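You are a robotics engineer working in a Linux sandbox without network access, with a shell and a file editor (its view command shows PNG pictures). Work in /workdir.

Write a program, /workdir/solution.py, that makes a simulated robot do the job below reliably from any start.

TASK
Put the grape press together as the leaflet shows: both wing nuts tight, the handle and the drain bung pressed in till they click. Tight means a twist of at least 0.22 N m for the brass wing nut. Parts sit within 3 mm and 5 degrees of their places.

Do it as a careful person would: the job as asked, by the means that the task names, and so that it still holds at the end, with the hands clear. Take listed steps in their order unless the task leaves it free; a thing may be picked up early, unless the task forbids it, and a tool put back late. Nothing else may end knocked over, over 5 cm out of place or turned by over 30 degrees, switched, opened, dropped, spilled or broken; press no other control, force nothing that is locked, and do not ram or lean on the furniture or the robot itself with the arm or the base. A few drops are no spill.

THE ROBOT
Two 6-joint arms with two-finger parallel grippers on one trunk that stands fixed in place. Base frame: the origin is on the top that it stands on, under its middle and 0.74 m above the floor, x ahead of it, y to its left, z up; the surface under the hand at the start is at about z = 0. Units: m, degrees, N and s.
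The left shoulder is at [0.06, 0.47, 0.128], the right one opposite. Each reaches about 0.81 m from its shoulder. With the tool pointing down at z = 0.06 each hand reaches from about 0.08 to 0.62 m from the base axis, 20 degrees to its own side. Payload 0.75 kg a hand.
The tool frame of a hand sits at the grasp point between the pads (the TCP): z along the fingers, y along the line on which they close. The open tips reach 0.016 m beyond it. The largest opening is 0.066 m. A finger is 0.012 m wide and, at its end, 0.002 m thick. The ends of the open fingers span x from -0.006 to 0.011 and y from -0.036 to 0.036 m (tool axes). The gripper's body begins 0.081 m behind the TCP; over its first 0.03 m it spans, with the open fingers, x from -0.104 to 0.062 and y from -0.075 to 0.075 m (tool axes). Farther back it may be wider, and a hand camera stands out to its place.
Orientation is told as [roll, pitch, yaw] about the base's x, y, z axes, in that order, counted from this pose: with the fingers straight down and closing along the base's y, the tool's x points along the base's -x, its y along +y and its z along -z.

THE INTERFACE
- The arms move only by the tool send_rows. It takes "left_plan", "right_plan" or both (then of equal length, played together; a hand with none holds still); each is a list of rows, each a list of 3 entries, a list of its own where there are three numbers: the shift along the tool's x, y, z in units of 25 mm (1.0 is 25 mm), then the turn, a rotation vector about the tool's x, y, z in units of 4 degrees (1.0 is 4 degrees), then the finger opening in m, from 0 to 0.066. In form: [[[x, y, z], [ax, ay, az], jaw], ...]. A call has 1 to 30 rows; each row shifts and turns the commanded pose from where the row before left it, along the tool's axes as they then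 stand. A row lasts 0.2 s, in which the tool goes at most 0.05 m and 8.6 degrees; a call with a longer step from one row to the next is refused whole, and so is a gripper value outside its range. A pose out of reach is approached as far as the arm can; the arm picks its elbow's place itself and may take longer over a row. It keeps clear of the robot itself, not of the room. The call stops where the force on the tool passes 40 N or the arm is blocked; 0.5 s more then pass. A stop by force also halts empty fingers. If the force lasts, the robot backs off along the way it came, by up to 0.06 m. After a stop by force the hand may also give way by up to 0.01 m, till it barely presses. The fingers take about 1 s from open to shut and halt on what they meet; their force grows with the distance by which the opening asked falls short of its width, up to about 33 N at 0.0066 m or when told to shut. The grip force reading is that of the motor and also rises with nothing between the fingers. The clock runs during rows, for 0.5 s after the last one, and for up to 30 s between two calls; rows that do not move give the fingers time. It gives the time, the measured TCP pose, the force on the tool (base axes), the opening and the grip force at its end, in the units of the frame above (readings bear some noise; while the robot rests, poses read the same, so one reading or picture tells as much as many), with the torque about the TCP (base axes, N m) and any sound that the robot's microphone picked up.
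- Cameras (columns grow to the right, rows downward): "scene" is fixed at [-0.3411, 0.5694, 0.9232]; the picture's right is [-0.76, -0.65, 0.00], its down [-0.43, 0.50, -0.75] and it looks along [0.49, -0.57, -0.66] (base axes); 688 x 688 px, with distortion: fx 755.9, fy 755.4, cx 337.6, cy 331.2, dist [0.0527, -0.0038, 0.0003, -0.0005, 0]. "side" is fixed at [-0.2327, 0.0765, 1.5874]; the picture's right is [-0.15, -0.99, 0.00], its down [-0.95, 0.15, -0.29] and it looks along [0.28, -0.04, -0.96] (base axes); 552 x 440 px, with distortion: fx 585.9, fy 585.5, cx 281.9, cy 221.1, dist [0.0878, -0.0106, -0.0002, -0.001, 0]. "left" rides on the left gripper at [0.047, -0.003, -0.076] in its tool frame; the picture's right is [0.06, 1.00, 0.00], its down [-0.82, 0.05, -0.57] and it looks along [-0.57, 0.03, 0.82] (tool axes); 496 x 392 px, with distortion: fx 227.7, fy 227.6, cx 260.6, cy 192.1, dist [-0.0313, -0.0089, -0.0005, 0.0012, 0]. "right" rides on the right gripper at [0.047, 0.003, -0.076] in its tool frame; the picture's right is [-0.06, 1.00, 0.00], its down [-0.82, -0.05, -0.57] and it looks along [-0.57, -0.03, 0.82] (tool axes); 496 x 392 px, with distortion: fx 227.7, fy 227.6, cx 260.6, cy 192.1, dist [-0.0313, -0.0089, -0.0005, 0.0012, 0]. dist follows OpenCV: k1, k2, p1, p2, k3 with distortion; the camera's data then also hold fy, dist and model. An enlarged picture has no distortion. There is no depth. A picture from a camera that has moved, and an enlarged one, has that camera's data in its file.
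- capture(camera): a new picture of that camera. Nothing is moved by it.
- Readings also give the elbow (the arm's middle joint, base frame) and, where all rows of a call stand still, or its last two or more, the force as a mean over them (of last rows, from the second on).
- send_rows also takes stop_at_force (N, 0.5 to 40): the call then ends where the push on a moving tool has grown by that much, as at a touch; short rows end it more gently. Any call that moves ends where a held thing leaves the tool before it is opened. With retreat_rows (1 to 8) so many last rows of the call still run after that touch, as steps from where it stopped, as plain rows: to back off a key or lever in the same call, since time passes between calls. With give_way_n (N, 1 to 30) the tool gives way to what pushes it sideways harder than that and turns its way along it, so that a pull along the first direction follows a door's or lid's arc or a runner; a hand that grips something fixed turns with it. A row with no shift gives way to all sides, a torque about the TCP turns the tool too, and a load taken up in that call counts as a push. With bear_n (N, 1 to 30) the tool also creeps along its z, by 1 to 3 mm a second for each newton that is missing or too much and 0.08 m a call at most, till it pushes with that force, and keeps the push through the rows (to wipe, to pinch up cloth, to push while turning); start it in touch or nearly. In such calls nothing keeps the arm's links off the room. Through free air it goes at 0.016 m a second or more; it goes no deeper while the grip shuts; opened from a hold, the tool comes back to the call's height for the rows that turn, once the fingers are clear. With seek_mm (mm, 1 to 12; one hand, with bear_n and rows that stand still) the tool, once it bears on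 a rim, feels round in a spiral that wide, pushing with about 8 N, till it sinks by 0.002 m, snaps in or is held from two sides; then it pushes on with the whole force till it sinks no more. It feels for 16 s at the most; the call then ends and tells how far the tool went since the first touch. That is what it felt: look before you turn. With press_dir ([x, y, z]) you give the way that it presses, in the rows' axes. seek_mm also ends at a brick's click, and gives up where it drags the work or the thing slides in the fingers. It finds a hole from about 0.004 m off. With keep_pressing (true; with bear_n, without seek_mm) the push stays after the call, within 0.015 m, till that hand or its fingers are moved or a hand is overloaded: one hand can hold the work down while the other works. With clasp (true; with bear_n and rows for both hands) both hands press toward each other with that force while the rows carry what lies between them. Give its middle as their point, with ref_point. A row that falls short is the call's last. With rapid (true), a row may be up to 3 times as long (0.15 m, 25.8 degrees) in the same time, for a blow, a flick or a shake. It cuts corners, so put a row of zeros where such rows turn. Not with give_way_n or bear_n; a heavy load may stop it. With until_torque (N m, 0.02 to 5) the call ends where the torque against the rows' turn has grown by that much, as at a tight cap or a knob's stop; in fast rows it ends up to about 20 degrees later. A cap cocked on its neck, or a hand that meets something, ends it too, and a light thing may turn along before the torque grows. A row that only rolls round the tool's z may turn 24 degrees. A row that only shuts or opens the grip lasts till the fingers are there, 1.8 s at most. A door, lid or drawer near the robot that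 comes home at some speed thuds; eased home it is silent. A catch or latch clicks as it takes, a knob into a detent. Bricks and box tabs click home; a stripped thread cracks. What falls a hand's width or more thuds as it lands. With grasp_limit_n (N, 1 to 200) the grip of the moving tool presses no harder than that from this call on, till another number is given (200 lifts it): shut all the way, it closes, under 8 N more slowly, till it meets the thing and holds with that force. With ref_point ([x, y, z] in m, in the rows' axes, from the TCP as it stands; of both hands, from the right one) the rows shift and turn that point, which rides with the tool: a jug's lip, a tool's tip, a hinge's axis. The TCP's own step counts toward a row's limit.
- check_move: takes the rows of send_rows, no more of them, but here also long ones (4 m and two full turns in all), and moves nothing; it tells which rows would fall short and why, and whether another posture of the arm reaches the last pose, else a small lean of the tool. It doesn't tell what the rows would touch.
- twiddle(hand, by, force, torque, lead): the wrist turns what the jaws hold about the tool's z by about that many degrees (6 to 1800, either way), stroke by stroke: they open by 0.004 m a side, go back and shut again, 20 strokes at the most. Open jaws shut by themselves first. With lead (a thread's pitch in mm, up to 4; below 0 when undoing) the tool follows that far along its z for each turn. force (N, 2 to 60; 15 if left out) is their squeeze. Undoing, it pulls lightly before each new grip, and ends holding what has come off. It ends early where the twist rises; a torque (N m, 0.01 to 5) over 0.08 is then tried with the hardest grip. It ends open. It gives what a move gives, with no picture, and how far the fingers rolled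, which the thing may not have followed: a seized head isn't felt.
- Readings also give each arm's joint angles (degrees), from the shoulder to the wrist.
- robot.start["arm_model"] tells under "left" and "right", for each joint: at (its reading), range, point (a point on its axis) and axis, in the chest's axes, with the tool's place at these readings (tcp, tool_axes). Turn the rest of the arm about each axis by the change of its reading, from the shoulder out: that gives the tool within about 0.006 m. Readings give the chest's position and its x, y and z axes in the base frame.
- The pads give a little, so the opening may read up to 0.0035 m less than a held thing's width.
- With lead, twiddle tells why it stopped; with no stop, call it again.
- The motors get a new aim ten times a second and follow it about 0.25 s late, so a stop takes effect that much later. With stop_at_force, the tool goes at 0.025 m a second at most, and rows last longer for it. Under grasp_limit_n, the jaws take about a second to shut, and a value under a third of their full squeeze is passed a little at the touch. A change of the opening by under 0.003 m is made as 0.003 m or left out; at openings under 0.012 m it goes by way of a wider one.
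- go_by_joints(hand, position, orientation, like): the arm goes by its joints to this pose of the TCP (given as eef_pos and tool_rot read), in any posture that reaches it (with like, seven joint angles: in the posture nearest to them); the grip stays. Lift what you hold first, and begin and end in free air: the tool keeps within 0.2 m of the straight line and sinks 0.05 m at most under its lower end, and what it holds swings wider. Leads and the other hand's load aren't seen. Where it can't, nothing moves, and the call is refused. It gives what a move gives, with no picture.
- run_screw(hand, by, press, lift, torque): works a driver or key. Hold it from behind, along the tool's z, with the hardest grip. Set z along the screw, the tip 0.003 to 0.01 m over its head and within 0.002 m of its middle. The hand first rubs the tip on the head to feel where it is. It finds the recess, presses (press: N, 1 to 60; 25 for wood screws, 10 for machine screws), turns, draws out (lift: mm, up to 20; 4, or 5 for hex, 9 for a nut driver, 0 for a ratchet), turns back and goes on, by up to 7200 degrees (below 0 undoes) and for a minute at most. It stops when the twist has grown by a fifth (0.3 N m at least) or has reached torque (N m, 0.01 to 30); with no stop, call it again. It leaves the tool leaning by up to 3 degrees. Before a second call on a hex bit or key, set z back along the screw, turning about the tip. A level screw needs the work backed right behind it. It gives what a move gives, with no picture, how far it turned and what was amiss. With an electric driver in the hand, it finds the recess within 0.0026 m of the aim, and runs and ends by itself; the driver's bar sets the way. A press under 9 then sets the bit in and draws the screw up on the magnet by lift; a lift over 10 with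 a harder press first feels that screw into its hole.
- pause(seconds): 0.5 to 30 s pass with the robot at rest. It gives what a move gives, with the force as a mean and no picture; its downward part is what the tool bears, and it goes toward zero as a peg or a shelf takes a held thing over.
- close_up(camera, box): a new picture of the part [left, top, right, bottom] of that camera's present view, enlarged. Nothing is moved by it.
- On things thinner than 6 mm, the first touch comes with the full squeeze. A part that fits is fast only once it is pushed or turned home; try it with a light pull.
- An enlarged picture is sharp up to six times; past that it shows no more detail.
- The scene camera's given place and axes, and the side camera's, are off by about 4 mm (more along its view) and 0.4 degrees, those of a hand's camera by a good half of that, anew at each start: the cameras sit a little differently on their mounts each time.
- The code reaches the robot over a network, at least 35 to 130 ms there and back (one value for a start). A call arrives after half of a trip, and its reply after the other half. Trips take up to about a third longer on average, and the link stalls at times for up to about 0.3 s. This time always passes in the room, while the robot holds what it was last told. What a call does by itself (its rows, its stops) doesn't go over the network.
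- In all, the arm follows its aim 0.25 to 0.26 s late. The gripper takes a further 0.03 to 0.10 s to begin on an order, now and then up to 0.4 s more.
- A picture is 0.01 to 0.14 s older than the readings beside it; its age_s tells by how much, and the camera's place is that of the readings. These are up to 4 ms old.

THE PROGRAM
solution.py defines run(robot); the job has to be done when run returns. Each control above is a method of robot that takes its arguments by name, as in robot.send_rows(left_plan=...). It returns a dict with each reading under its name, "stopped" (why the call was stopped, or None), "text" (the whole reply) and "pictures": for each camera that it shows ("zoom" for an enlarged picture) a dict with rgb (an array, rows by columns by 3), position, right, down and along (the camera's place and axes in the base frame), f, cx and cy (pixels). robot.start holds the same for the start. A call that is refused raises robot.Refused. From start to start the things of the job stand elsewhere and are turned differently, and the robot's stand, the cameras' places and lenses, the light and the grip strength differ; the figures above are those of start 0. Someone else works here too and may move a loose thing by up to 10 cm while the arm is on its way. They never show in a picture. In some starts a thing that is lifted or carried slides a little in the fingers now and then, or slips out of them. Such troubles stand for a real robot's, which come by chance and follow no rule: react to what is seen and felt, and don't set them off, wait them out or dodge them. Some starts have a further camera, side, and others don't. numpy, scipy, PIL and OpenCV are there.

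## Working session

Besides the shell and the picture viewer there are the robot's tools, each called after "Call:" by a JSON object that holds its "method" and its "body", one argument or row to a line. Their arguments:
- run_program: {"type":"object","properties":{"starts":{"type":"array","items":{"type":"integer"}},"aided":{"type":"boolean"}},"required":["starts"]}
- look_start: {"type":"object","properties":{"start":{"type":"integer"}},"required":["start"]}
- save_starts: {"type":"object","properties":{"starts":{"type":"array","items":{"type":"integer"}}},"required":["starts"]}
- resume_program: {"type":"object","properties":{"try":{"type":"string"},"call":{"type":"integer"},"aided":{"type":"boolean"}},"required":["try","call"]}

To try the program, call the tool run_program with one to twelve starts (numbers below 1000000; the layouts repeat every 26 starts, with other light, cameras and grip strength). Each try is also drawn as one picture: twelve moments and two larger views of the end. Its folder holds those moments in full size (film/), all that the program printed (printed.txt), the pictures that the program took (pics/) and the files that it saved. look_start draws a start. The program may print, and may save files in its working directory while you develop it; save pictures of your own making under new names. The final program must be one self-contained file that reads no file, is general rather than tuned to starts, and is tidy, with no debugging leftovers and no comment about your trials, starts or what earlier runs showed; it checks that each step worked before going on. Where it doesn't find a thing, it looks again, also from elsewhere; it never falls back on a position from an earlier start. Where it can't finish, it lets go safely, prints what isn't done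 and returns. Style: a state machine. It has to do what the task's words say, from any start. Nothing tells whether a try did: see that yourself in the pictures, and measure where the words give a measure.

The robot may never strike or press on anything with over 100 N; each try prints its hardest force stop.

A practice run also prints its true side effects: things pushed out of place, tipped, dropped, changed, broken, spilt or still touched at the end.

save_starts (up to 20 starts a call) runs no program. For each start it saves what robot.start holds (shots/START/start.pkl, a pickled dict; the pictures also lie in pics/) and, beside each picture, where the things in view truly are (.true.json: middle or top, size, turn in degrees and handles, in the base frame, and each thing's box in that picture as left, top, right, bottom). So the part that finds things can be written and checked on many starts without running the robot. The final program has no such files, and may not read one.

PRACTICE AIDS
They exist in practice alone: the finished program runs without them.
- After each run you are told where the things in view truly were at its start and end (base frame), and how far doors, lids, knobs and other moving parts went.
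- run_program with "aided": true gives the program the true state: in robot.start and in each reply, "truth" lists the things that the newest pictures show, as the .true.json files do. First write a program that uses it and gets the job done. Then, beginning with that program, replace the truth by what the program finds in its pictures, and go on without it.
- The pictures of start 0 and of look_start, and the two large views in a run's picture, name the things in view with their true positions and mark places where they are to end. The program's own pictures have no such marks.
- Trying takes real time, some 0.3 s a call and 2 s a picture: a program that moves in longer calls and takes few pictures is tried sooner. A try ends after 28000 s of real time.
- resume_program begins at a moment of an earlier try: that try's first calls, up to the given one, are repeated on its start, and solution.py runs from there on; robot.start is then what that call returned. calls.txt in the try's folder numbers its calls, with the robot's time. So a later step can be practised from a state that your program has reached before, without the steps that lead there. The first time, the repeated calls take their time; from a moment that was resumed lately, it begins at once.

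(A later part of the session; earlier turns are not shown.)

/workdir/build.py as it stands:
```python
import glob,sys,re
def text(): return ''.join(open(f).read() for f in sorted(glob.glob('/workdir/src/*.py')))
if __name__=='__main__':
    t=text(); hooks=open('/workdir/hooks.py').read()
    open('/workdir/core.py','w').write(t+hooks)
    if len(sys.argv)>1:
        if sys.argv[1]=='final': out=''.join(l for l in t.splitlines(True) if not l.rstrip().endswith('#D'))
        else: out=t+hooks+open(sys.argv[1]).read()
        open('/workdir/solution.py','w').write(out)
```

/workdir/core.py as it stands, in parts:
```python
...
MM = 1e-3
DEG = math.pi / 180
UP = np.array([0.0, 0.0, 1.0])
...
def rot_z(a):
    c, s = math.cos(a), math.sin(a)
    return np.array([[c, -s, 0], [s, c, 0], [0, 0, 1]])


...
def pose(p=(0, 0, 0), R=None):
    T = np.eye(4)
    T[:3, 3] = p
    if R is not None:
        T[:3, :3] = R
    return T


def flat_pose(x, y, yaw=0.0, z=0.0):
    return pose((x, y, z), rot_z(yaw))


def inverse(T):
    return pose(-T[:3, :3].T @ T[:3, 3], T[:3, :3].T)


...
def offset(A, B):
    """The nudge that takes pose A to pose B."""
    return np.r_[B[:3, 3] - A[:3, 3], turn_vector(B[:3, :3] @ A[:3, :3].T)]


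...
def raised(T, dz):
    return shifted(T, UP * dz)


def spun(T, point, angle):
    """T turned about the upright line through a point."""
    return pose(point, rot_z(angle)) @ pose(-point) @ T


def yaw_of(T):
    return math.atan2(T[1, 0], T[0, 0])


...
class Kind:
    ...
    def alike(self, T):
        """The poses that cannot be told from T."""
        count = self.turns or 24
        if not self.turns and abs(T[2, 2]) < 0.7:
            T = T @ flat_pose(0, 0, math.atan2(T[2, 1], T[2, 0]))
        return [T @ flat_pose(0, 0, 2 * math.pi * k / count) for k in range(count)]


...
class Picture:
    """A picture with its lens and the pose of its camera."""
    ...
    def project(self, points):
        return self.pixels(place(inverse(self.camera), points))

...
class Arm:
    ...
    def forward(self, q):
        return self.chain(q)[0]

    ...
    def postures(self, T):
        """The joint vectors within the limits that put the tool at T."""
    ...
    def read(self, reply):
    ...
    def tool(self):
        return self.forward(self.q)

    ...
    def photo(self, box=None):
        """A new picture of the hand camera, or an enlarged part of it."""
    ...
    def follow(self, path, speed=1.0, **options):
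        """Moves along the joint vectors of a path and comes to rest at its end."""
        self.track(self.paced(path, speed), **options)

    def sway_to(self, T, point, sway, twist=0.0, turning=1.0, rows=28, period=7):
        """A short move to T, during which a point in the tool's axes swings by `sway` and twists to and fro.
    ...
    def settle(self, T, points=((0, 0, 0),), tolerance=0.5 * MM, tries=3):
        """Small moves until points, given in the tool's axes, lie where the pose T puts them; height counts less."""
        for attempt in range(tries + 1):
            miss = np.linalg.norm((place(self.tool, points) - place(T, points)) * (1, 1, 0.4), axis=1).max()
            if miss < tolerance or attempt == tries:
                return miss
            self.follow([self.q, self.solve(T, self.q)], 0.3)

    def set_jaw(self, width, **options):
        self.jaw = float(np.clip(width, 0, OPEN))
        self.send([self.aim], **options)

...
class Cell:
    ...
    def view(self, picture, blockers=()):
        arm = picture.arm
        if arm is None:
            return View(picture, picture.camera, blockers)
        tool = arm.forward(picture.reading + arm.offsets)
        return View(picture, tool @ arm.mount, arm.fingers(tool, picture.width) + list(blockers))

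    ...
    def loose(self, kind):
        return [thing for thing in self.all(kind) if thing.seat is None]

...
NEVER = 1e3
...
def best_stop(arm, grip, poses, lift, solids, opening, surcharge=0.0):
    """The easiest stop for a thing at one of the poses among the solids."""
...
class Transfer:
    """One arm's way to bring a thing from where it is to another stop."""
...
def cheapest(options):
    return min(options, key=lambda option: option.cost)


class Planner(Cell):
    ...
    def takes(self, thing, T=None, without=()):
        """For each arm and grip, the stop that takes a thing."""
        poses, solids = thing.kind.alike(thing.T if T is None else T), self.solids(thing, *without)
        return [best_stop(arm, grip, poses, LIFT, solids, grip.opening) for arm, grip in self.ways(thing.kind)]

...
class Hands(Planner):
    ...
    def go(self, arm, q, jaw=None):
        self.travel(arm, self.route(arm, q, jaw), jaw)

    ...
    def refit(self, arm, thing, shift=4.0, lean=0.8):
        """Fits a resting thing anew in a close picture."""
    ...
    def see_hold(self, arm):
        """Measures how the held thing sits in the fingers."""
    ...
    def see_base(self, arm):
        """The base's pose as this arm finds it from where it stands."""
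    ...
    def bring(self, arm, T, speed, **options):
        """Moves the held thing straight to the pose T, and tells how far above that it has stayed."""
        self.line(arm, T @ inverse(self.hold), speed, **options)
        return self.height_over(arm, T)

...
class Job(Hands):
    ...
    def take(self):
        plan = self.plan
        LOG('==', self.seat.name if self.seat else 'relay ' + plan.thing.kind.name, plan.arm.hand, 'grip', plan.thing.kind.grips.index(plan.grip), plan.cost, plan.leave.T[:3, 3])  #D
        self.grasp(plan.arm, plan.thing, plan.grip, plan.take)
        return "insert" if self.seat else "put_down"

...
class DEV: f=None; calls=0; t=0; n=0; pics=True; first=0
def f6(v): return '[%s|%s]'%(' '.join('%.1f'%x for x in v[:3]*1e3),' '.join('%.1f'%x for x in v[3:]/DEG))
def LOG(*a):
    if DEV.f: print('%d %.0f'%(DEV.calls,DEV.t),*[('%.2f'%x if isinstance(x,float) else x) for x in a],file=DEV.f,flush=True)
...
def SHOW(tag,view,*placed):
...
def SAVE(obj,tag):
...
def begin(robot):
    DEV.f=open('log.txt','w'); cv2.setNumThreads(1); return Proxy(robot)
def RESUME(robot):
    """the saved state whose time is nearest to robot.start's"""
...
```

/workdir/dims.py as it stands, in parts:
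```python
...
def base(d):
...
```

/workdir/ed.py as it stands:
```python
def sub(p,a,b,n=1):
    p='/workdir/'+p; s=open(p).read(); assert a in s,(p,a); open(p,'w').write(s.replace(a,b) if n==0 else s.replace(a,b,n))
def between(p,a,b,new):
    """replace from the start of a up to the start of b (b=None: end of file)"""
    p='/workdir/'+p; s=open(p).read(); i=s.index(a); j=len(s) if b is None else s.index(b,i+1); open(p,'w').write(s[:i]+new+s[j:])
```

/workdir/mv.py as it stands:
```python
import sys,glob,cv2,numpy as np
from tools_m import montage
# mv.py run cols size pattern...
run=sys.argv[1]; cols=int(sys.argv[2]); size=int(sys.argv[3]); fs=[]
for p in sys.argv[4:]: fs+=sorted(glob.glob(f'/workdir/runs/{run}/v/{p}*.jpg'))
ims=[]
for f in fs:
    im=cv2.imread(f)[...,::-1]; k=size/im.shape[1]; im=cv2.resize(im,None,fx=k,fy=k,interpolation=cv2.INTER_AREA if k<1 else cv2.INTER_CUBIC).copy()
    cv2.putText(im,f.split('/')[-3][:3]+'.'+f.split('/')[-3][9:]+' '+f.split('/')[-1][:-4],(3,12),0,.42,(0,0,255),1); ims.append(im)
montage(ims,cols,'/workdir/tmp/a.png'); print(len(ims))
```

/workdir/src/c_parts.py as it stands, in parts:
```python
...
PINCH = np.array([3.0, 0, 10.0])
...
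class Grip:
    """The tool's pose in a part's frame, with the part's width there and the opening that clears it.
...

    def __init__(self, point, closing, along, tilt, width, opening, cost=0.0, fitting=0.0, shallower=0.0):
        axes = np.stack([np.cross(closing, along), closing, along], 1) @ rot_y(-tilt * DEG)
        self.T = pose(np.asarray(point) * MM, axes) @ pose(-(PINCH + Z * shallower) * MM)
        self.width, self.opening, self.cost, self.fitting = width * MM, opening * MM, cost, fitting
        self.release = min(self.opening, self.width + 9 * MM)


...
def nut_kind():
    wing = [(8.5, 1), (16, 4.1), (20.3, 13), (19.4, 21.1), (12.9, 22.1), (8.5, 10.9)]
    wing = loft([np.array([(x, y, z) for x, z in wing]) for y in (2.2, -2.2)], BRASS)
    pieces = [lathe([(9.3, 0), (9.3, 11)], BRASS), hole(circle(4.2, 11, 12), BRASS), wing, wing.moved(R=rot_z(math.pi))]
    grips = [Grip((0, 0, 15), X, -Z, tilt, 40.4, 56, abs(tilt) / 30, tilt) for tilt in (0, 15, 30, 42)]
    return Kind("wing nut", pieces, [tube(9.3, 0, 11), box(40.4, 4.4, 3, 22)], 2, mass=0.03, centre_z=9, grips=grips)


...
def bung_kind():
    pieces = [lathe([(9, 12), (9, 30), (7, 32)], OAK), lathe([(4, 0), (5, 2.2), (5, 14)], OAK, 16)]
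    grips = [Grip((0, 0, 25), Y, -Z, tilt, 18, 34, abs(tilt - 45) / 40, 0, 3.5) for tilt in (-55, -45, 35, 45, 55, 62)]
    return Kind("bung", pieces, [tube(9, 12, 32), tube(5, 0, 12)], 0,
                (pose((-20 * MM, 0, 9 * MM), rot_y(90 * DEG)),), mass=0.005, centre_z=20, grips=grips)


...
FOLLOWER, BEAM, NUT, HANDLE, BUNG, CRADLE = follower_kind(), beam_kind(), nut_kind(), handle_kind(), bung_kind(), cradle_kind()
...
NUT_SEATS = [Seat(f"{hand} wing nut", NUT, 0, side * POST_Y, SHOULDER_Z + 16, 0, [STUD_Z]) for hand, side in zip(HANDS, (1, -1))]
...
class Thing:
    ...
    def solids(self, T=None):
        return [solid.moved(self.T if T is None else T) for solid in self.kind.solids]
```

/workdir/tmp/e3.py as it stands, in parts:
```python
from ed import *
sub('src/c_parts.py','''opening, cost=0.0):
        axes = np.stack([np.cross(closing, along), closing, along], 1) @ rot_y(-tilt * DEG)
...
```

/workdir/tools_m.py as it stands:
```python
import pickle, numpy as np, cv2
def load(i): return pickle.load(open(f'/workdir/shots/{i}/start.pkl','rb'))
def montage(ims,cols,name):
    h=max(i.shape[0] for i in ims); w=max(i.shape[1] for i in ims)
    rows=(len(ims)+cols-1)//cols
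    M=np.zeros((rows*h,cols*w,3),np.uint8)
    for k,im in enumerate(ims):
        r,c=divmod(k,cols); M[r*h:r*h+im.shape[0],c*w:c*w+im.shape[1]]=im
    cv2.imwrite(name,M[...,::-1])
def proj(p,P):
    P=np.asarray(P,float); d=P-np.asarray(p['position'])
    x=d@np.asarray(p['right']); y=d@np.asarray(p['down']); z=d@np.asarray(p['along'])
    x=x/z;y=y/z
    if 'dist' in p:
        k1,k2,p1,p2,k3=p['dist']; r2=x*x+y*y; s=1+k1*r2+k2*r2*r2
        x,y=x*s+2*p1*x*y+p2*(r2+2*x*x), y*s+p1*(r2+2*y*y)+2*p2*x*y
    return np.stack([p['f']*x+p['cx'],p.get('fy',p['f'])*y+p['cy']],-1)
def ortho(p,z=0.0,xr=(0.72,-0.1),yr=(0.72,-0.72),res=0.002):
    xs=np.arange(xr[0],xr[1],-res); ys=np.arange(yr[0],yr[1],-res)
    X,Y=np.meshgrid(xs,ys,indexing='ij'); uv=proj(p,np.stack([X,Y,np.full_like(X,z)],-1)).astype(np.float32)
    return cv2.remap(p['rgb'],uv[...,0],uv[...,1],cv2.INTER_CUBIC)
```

View /workdir/tmp/a.png

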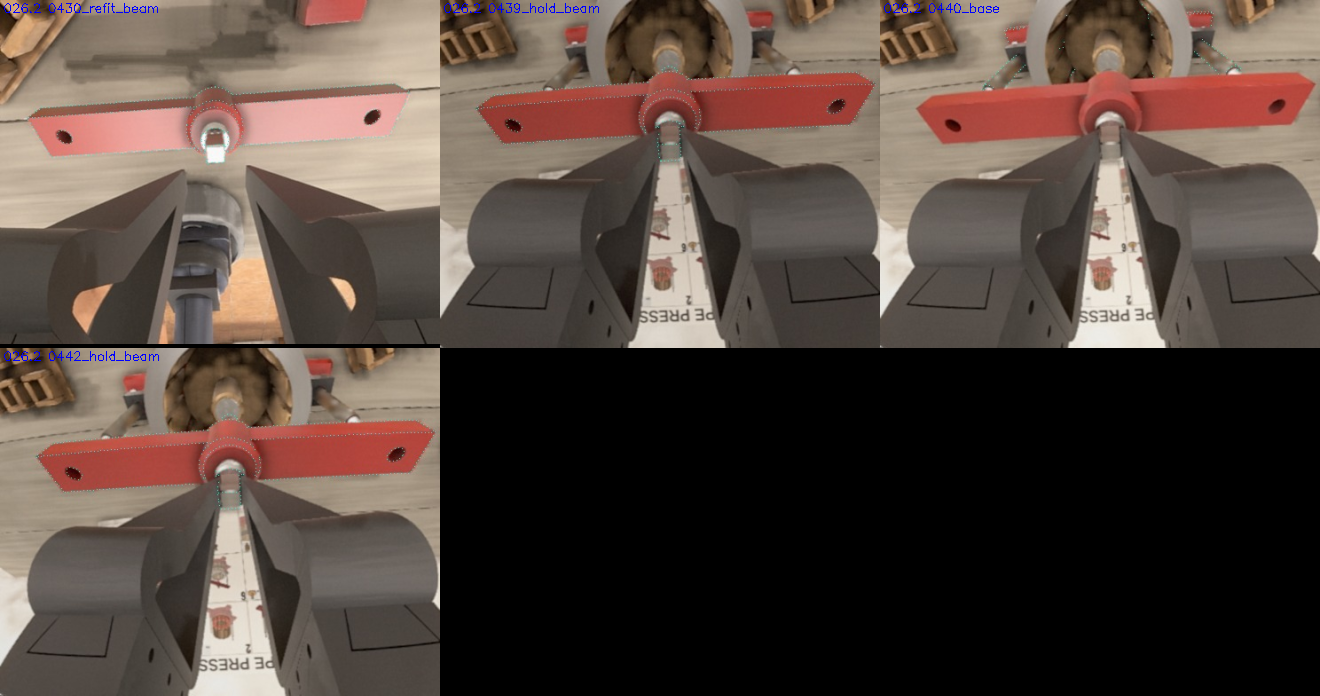

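```bash
cd /workdir
python3 - <<'EOF'
from ed import *
sub('src/c_parts.py',"fitting=0.0, shallower=0.0):","fitting=0.0, pinch=PINCH):")
sub('src/c_parts.py',"pose(-(PINCH + Z * shallower) * MM)","pose(-pinch * MM)")
sub('src/c_parts.py',"abs(tilt - 45) / 40, 0, 3.5)","abs(tilt - 45) / 40, 0, PINCH + 3.5 * Z)")
sub('src/c_parts.py',"grips = [Grip((0, 0, 15), X, -Z, tilt, 40.4, 56, abs(tilt) / 30, tilt) for tilt in (0, 15, 30, 42)]","grips = [Grip((0, 0, 13), X, -Z, 0, 40.4, 54, pinch=7 * Z)]\n    grips += [Grip((0, 0, 15), X, -Z, tilt, 40.4, 56, tilt / 30, 30) for tilt in (15, 30, 42)]")
EOF
cat > x_10.py <<'EOF'

def run(robot):
    robot=begin(robot); c=RESUME(robot)
    try:
        seat=c.seat=NUT_SEATS[1]; arm=c.arms[1]
        opts=[]
        for th in c.loose(NUT):
            tk=c.takes(th)[len(NUT.grips)]
            for yaw in range(0,360,15):
                st=best_stop(arm,NUT.grips[0],[c.base.T@seat.T@flat_pose(0,0,yaw*DEG)],seat.lift,c.solids(th),.05)
                if st.cost<NEVER and -100*DEG<st.at[5]<-60*DEG: opts.append(Transfer(arm,th,NUT.grips[0],tk,st))
        c.plan=cheapest(opts); c.take(); stop=c.plan.leave
        c.go(arm,stop.lifted); c.see_hold(arm); B=c.see_base(arm); LOG('hold',f6(offset(pose(R=c.hold[:3,:3]),c.hold)),arm.q/DEG)
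        g=raised(pose((B@seat.T)[:3,3],stop.T[:3,:3]),seat.gates[0]); SAVE(c,'over')
        def err(): return f6(offset(g,arm.tool@c.hold))+' F%s T%s w%.1f'%(arm.force,arm.reply['right_ft_torque'],arm.width*1e3)
        def side(tag):
            p=Picture(robot.capture(camera='scene')['pictures']['scene']); u=p.project(g[:3,3])
            z=robot.close_up(camera='scene',box=[int(v) for v in np.r_[u-45,u+45]])['pictures']['zoom']; cv2.imwrite('v/%04d_side_%s.jpg'%(DEV.calls,tag),z['rgb'][...,::-1])
        arm.settle(raised(g,.003)@inverse(c.hold),c.hold[:3,3][None],.5*MM); LOG('over',err())
        c.bring(arm,raised(g,-.004),.12,learn=False); c.see_hold(arm); LOG('touch',err())
        for k in range(2):
            arm.push=(-UP*2,c.hold[:3,3]); arm.sway_to(raised(g,-.002)@inverse(c.hold),c.hold[:3,3],2.5*MM,0,.13); c.see_hold(arm); LOG('sway',err())
        side('a')
        for k in range(4):
            arm.read(robot.send_rows(right_plan=[[[0,0,0],[0,0,3],0]]*4)); arm.aim=arm.aim@pose(R=rot_z(48*DEG)); LOG('turn',err())
        c.see_hold(arm); LOG('turned',err()); side('b')
        arm.push=None; th=c.held; th.T=arm.tool@c.hold; hold=c.hold; c.held=c.holder=arm.load=None
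        arm.follow([arm.q,arm.q],learn=False); arm.set_jaw(.056); c.refit(arm,th,1.5,2); LOG('free',f6(offset(g,th.T))); side('c')
        arm.read(robot.send_rows(right_plan=[[[0,0,0],[0,0,-5],.056]]*9)); arm.aim=arm.aim@pose(R=rot_z(-180*DEG))
        c.refit(arm,th,1.5,2); LOG('back',f6(offset(g,th.T)),f6(offset(th.T@flat_pose(0,0,math.pi)@NUT.grips[0].T,arm.tool))); SAVE(c,'started')
        r=robot.twiddle(hand='right',by=360,lead=1.25); arm.read(r); LOG(r['text'][:1500].replace('\n',' / ')); side('d')
        SHOW('tw',c.view(arm.photo()))
    except Exception: LOG(traceback.format_exc())
EOF
python3 build.py x_10.py
```

```text
(no output)
```

Call:
{"method": "resume_program", "body": {
  "try": "024_start2",
  "call": 487
}}

```text
start 2: the program ran to its end; ended at 958 s after 39 calls; force stops 0; side effects: gp nut1 is still touched; picture: runs/027_start2/film.png
truly, at the start (base frame, m): oak stave middle [0.171, 0.124, 0.066], turned -59.0 degrees; oak stave middle [0.216, 0.151, 0.066], turned -59.0 degrees; oak stave middle [0.194, 0.084, 0.066], turned -59.0 degrees; oak stave middle [0.239, 0.111, 0.066], turned -59.0 degrees; oak stave middle [0.218, 0.045, 0.066], turned -59.0 degrees; oak stave middle [0.263, 0.072, 0.066], turned -59.0 degrees; oak stave middle [0.221, -0.333, 0.066], turned -90.0 degrees; oak stave middle [0.273, -0.334, 0.066], turned -90.0 degrees; oak stave middle [0.221, -0.379, 0.066], turned -90.0 degrees; oak stave middle [0.273, -0.38, 0.066], turned -90.0 degrees; oak stave middle [0.221, -0.425, 0.066], turned -90.0 degrees; oak stave middle [0.273, -0.426, 0.066], turned -90.0 degrees; black eared hoop middle [0.397, 0.106, 0.008], turned -90.0 degrees; tinned top hoop middle [0.402, -0.251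, 0.01], turned 6.0 degrees; press follower middle [0.396, -0.452, 0.042], turned 98.0 degrees; red press beam middle [0.529, 0.338, 0.044], turned -65.0 degrees
truly, at the end (base frame, m): oak stave middle [0.31, -0.044, 0.07], turned -105.0 degrees; oak stave middle [0.254, -0.141, 0.07], turned -135.0 degrees; oak stave middle [0.28, -0.044, 0.07], turned -75.0 degrees; oak stave middle [0.28, -0.156, 0.07], turned -104.0 degrees; oak stave middle [0.254, -0.059, 0.07], turned -45.0 degrees; oak stave middle [0.239, -0.085, 0.07], turned -15.0 degrees; oak stave middle [0.31, -0.156, 0.07], turned -75.0 degrees; oak stave middle [0.351, -0.115, 0.07], turned -15.0 degrees; oak stave middle [0.336, -0.059, 0.07], turned -135.0 degrees; oak stave middle [0.239, -0.115, 0.07], turned 15.0 degrees; oak stave middle [0.336, -0.141, 0.07], turned -45.0 degrees; oak stave middle [0.351, -0.085, 0.07], turned 15.0 degrees; black eared hoop middle [0.295, -0.1, 0.07], turned -90.0 degrees; tinned top hoop middle [0.295, -0.099, 0.121], turned -8.0 degrees; press follower middle [0.295, -0.1, 0.072], turned 98.0 degrees; red press beam middle [0.294, -0.101, 0.163], turned 90.0 degrees
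```

```bash
cd /workdir && ./lg 027_start2 700 | cut -d' ' -f2- | tail -n +2; ./py mv.py 027_start2 5 340 '' | head -1
```

```text
0 == right wing nut right grip 0 0.31 [ 0.29 -0.19  0.18]
886 refit wing nut [-0.7 1.3 2.3|-0.4 0.6 0.6] 0.57 503
890 at [0.2 0.5 0.5|0.1 -0.0 -0.1] q [  60.78   -4.2   138.36    0.51   46.32 -133.36]
892 shut [0.5 0.4 0.6|0.0 -0.1 0.0] 39.50 32.90
898 hold wing nut [-0.9 0.5 1.3|0.4 -0.2 -0.1] 0.66 511 w 39.50
898 base [-1.2 0.3 0.6|-0.1 -0.0 -0.1] 0.56 185
898 hold [-1.2 0.5 21.8|0.0 0.0 0.0] [ 49.71   0.16  91.75   0.05  87.93 -70.62]
903 over [-0.8 -0.4 3.3|-0.0 0.1 -0.1] F[-0.8 -0.3 -2. ] T[-0.29, 0.09, -0.02] w39.5
904 hold wing nut [2.2 0.1 -0.6|-0.3 10.5 0.6] 0.73 525 w 39.50
904 touch [1.8 0.3 -1.4|-8.8 -5.1 -0.4] F[ 7.8 11.   9.7] T[-0.19, 0.35, 0.0] w39.5
912 hold wing nut [0.8 -0.3 -0.8|1.4 -1.4 1.4] 0.60 547 w 39.50
912 sway [1.6 -0.5 -6.8|1.0 0.7 -1.5] F[-3.8 -3.7  0.5] T[0.08, -0.13, -0.02] w39.5
919 hold wing nut [-0.3 -0.2 -0.0|0.8 -1.3 -0.2] 0.57 525 w 39.50
919 sway [1.8 -0.8 -6.4|0.9 0.6 -0.0] F[-5.4 -6.6 -4.6] T[0.32, -0.12, -0.01] w39.5
921 turn [-1.1 -1.2 -6.7|-4.3 5.5 -46.9] F[-3.2 -3.3 -2.3] T[0.13, -0.34, 0.03] w39.2
922 turn [-2.0 -0.1 -6.8|-9.5 10.2 -94.4] F[-2.7 -5.1 -2.3] T[0.22, 0.31, 0.09] w38.8
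924 turn [-2.1 1.6 -8.3|-15.3 14.9 -141.6] F[-2.1 -2.  -4.6] T[0.54, -0.03, 0.09] w39.2
925 turn [-1.5 1.9 -11.3|18.5 -15.8 166.8] F[ 1.2  1.1 -2.3] T[-0.13, -0.02, 0.14] w38.1
925 hold wing nut [-2.9 1.1 -3.8|-4.2 -13.7 -2.5] 0.47 514 w 38.10
925 turned [0.6 -0.4 -7.9|4.2 -0.6 171.1] F[ 1.2  1.1 -2.3] T[-0.13, -0.02, 0.14] w38.1
928 refit wing nut [0.7 0.0 0.2|-0.9 -2.4 -0.2] 0.59 652
928 free [1.3 -0.4 -7.7|0.5 0.5 170.9]
931 refit wing nut [0.4 -0.3 0.3|1.4 0.0 0.5] 0.57 700
931 back [1.7 -0.7 -7.4|0.7 -1.6 171.4] [0.1 0.1 -3.7|4.5 6.7 -1.6]
958 !! twiddle the grip shut on nothing [] t: 957.9 / left_eef_pos: [0.3116, 0.4322, 0.3527] / left_tool_rot: [-2.0, -10.3, -1.3] / left_force: [0.2, -0.1, 0.0] / left_mean force: [-0.14, -0.1, -0.04] / left_ft_torque: [-0.01, 0.01, 0.01] / left_width: 0.0661 / left_finger_force: 0.1 / left_joint angles: [7.9, -21.9, 0.0, 88.2, 0.9, 103.3, 6.6] / left_elbow: [0.004, 0.4781, 0.4291] / right_eef_pos: [0.2957, -0.1933, 0.1959] / right_tool_rot: [-2.3, 7.4, -58.2] / 
958 t: 957.9 / left_eef_pos: [0.3116, 0.4322, 0.3527] / left_tool_rot: [-2.0, -10.3, -1.3] / left_force: [0.2, -0.1, 0.0] / left_mean force: [-0.14, -0.1, -0.04] / left_ft_torque: [-0.01, 0.01, 0.01] / left_width: 0.0661 / left_finger_force: 0.1 / left_joint angles: [7.9, -21.9, 0.0, 88.2, 0.9, 103.3, 6.6] / left_elbow: [0.004, 0.4781, 0.4291] / right_eef_pos: [0.2957, -0.1933, 0.1959] / right_tool_rot: [-2.3, 7.4, -58.2] / right_force: [0.3, -0.3, 2.1] / right_mean force: [0.89, 0.12, 1.81] / right_ft_torque: [-0.08, 0.01, 0.01] / right_width: 0.0175 / right_finger_force: 12.8 / right_joint angles: [45.3, 1.2, 0.0, 95.1, 7.8, 84.2, 102.5] / right_elbow: [0.1061, -0.4232, 0.427] / chest 
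14
```

View /workdir/tmp/a.png

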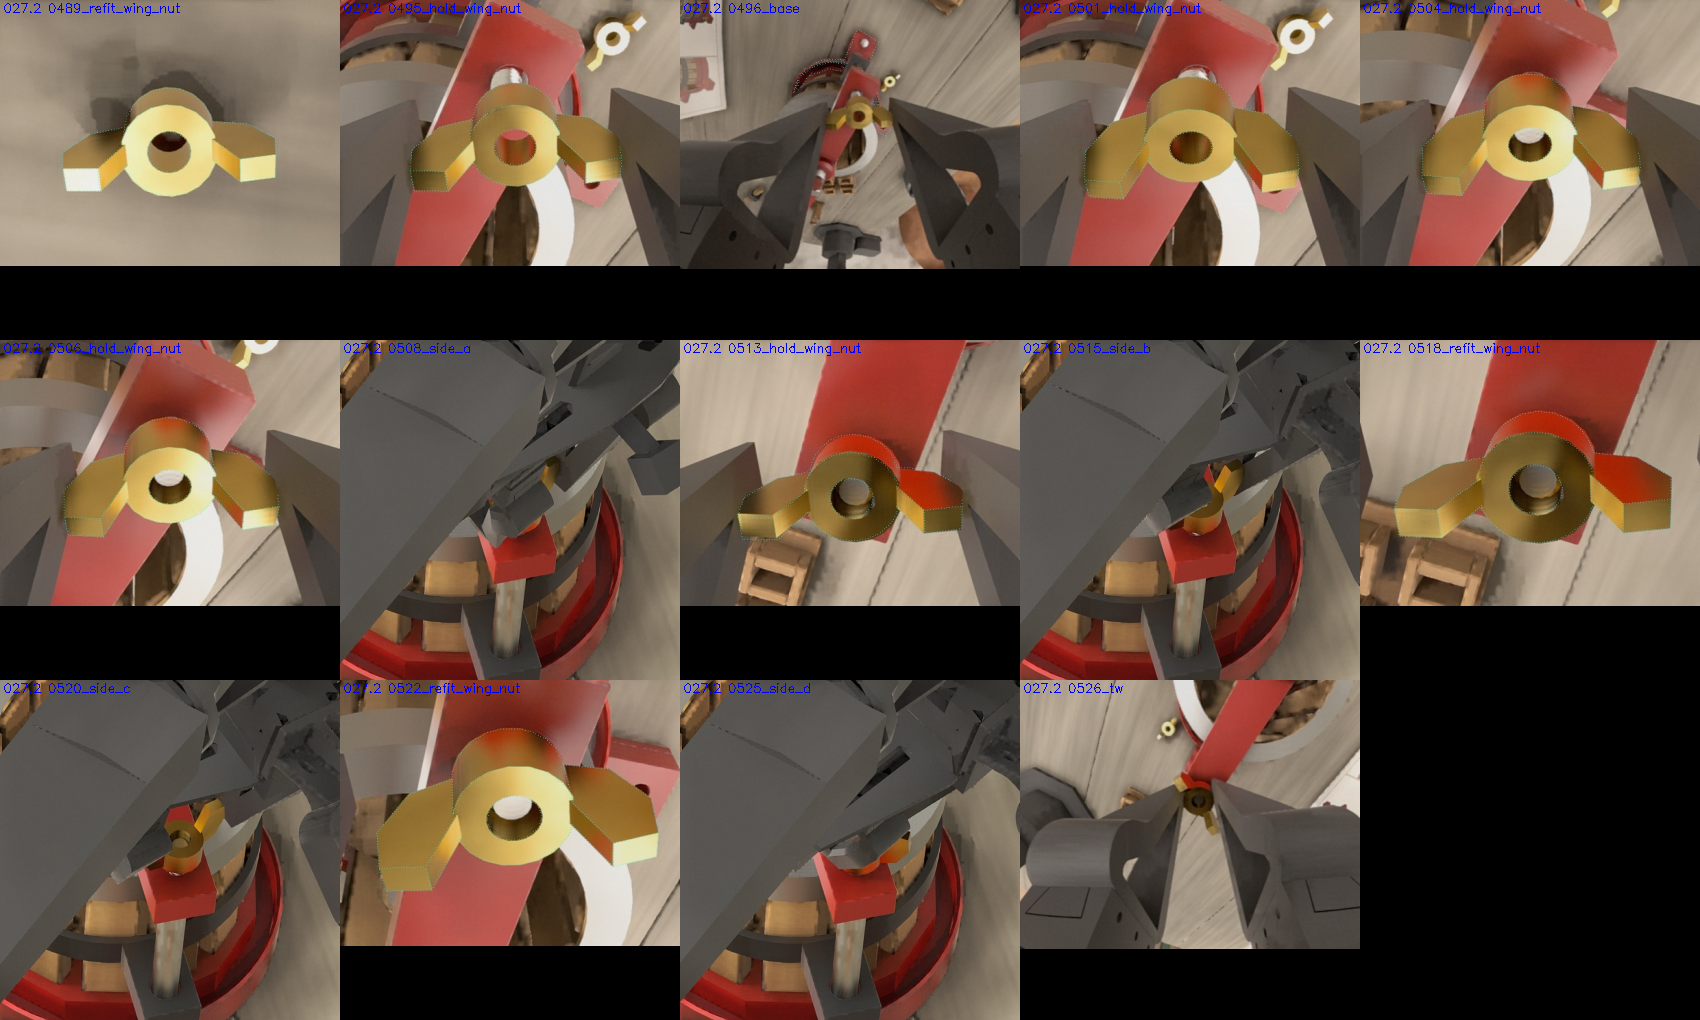

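```bash
cd /workdir
cat > x_11.py <<'EOF'

def run(robot):
    robot=begin(robot); c=RESUME(robot); arm=c.arms[1]; th=c.plan.thing; G=NUT.grips[0].T; DEV.pics=False
    B=c.base.T@NUT_SEATS[1].T
    try:
        for k in range(12):
            T=flat_pose(*th.T[:2,3],yaw_of(th.T),th.T[2,3])
            q=min((q for A in NUT.alike(T) for q in arm.postures(A@G) if q[4]>0),key=lambda q:abs(q[5]+80*DEG))
            tool=arm.forward(q); arm.follow([arm.q,q],.6); arm.settle(tool,tolerance=.7*MM,tries=2)
            s='at '+f6(offset(tool,arm.tool)); arm.set_jaw(0); s+=' w%.1f'%(arm.width*1e3); y0=arm.q[5]
            r=robot.send_rows(right_plan=[[[0,0,0],[0,0,2.5],0]]*18,until_torque=.15); arm.read(r)
            LOG(s,'rolled %.0f'%((arm.q[5]-y0)/DEG),r['right_ft_torque'],r['right_force'],'w%.1f'%(arm.width*1e3))
            if r['stopped']:
                LOG([l for l in r['text'].split('\n') if not l.startswith(('left_','right_','chest','t:'))]); arm.aim=arm.forward(arm.reading); SAVE(c,'snug'); break
            arm.aim=arm.aim@pose(R=rot_z(180*DEG)); th.T=spun(T,T[:3,3],y0-arm.q[5])
            arm.set_jaw(.054)
            arm.read(robot.send_rows(right_plan=[[[0,0,0],[0,0,-5],.054]]*9)); arm.aim=arm.aim@pose(R=rot_z(-180*DEG))
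            f,DEV.f=DEV.f,None; want=th.T; c.refit(arm,th,1.5,1); DEV.f=f; LOG('  nut',(th.T[:3,3]-B[:3,3])*1e3,(offset(want,th.T)[3:]/DEG))
        for k in range(12):
            r=robot.send_rows(right_plan=[[[0,0,0],[0,0,.25],0]]*2); arm.read(r); LOG('+2deg: %.1f'%((arm.q[5]-y0)/DEG),r['right_ft_torque'],'w%.1f'%(arm.width*1e3))
            if abs(r['right_ft_torque'][2])>.45: break
        SHOW('tw',c.view(arm.photo()))
    except Exception: LOG(traceback.format_exc())
EOF
python3 build.py x_11.py
```

```text
(no output)
```

Call:
{"method": "resume_program", "body": {
  "try": "027_start2",
  "call": 522
}}

```text
start 2: the program ran to its end; ended at 1063 s after 74 calls; force stops 0; side effects: gp nut1 is still touched; picture: runs/028_start2/film.png
truly, at the start (base frame, m): oak stave middle [0.171, 0.124, 0.066], turned -59.0 degrees; oak stave middle [0.216, 0.151, 0.066], turned -59.0 degrees; oak stave middle [0.194, 0.084, 0.066], turned -59.0 degrees; oak stave middle [0.239, 0.111, 0.066], turned -59.0 degrees; oak stave middle [0.218, 0.045, 0.066], turned -59.0 degrees; oak stave middle [0.263, 0.072, 0.066], turned -59.0 degrees; oak stave middle [0.221, -0.333, 0.066], turned -90.0 degrees; oak stave middle [0.273, -0.334, 0.066], turned -90.0 degrees; oak stave middle [0.221, -0.379, 0.066], turned -90.0 degrees; oak stave middle [0.273, -0.38, 0.066], turned -90.0 degrees; oak stave middle [0.221, -0.425, 0.066], turned -90.0 degrees; oak stave middle [0.273, -0.426, 0.066], turned -90.0 degrees; black eared hoop middle [0.397, 0.106, 0.008], turned -90.0 degrees; tinned top hoop middle [0.402, -0.251, 0.01], turned 6.0 degrees; press follower middle [0.396, -0.452, 0.042], turned 98.0 degrees; red press beam middle [0.529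, 0.338, 0.044], turned -65.0 degrees
truly, at the end (base frame, m): oak stave middle [0.31, -0.044, 0.07], turned -105.0 degrees; oak stave middle [0.254, -0.141, 0.07], turned -135.0 degrees; oak stave middle [0.28, -0.156, 0.07], turned -104.0 degrees; oak stave middle [0.254, -0.059, 0.07], turned -45.0 degrees; oak stave middle [0.239, -0.085, 0.07], turned -15.0 degrees; oak stave middle [0.31, -0.156, 0.07], turned -75.0 degrees; oak stave middle [0.351, -0.115, 0.07], turned -15.0 degrees; oak stave middle [0.336, -0.059, 0.07], turned -135.0 degrees; oak stave middle [0.239, -0.115, 0.07], turned 15.0 degrees; oak stave middle [0.336, -0.141, 0.07], turned -45.0 degrees; oak stave middle [0.351, -0.085, 0.07], turned 15.0 degrees; black eared hoop middle [0.295, -0.1, 0.07], turned -90.0 degrees; tinned top hoop middle [0.295, -0.099, 0.121], turned -8.0 degrees; press follower middle [0.295, -0.1, 0.072], turned 98.0 degrees; red press beam middle [0.294, -0.101, 0.163], turned 90.0 degrees; brass wing nut middle [0.225, -0.185, 0.011], turned 72.0 degrees
```

```bash
cd /workdir && cut -d' ' -f2- runs/028_start2/log.txt | cut -c1-400
```

```text
0 resume (0.12000000000002331, '/workdir/runs/027_start2/s/0522_started.pkl')
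942 at [-0.3 0.0 1.3|0.1 0.0 0.0] w39.5 rolled 179 [-0.36, 0.46, 0.06] [0.6, 1.1, 0.2] w39.5
945   nut [-0.05 -0.18  5.91] [ 0.64  0.43 -0.34]
953 at [-0.2 0.5 0.9|0.1 -0.1 0.2] w39.5 rolled 180 [0.2, -0.16, 0.09] [-3.0, -4.7, -0.8] w39.5
956   nut [0.09 0.08 5.48] [0.69 0.41 0.48]
964 at [-0.5 -0.3 -0.6|0.0 -0.0 0.0] w39.5 rolled 180 [-0.32, 0.48, 0.0] [-0.4, -0.7, 0.5] w39.5
968   nut [0.1  0.01 4.73] [ 0.66  0.44 -0.58]
975 at [-0.2 -0.2 0.4|-0.0 -0.0 0.2] w39.5 rolled 180 [0.0, 0.06, 0.08] [-1.7, -0.9, -0.3] w39.5
979   nut [0.11 0.02 4.12] [ 0.71  0.46 -0.53]
987 at [-0.4 0.1 0.8|-0.1 -0.0 -0.1] w39.5 rolled 179 [0.06, 0.04, 0.08] [-2.4, -3.6, 1.1] w39.5
990   nut [ 0.07 -0.11  3.57] [0.73 0.56 0.11]
1001 at [0.4 0.8 0.8|0.2 -0.2 -0.4] w39.5 rolled 179 [0.13, -0.15, 0.06] [-2.8, -4.0, 0.2] w39.5
1004   nut [0.29 0.07 2.95] [ 0.73  0.55 -1.57]
1012 at [0.4 0.1 1.1|0.1 -0.3 0.1] w39.5 rolled 179 [-0.08, 0.09, 0.09] [-0.3, 0.5, 0.4] w39.5
1015   nut [ 0.15 -0.16  2.28] [ 0.63  0.59 -1.15]
1024 at [0.0 -0.0 0.6|0.0 -0.1 0.0] w39.5 rolled 179 [-0.24, 0.31, 0.04] [1.5, 1.4, 0.1] w39.5
1028   nut [-0.05 -0.02  1.73] [ 0.75  0.59 -0.06]
1034 at [0.2 -0.2 1.2|0.2 0.1 0.1] w39.5 rolled 179 [-0.34, 0.41, 0.05] [3.3, 3.0, 3.2] w39.5
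1038   nut [-0.07 -0.19  1.13] [ 0.65  0.6  -0.56]
1046 at [0.0 -0.0 0.9|0.1 0.1 0.1] w39.5 rolled 179 [-0.26, 0.23, 0.06] [2.4, 2.6, 5.4] w39.5
1050   nut [-0.14 -0.13  0.28] [ 0.6   0.53 -0.09]
1058 !! send_rows stopped in row 18 (right hand): the torque grew by the amount asked; the commanded pose is now the measured one [] 
1058 at [0.1 -0.3 0.5|-0.2 -0.2 0.1] w39.5 rolled 177 [-0.27, 0.13, -0.36] [-0.5, 1.5, 1.4] w39.5
1058 ["right joints allow a turn about the tool's z of: [60.0, -290.0]", 'stopped in row 18 (right hand): the torque grew by the amount asked; the commanded pose is now the measured one']
1059 +2deg: 177.0 [-0.26, 0.21, 0.17] w39.5
1060 +2deg: 178.4 [-0.09, 0.18, 0.38] w39.5
1061 +2deg: 180.2 [0.16, 0.03, 0.43] w39.5
1062 +2deg: 182.1 [0.3, -0.1, 0.44] w39.5
1063 +2deg: 184.1 [0.15, -0.34, 0.46] w39.5
```

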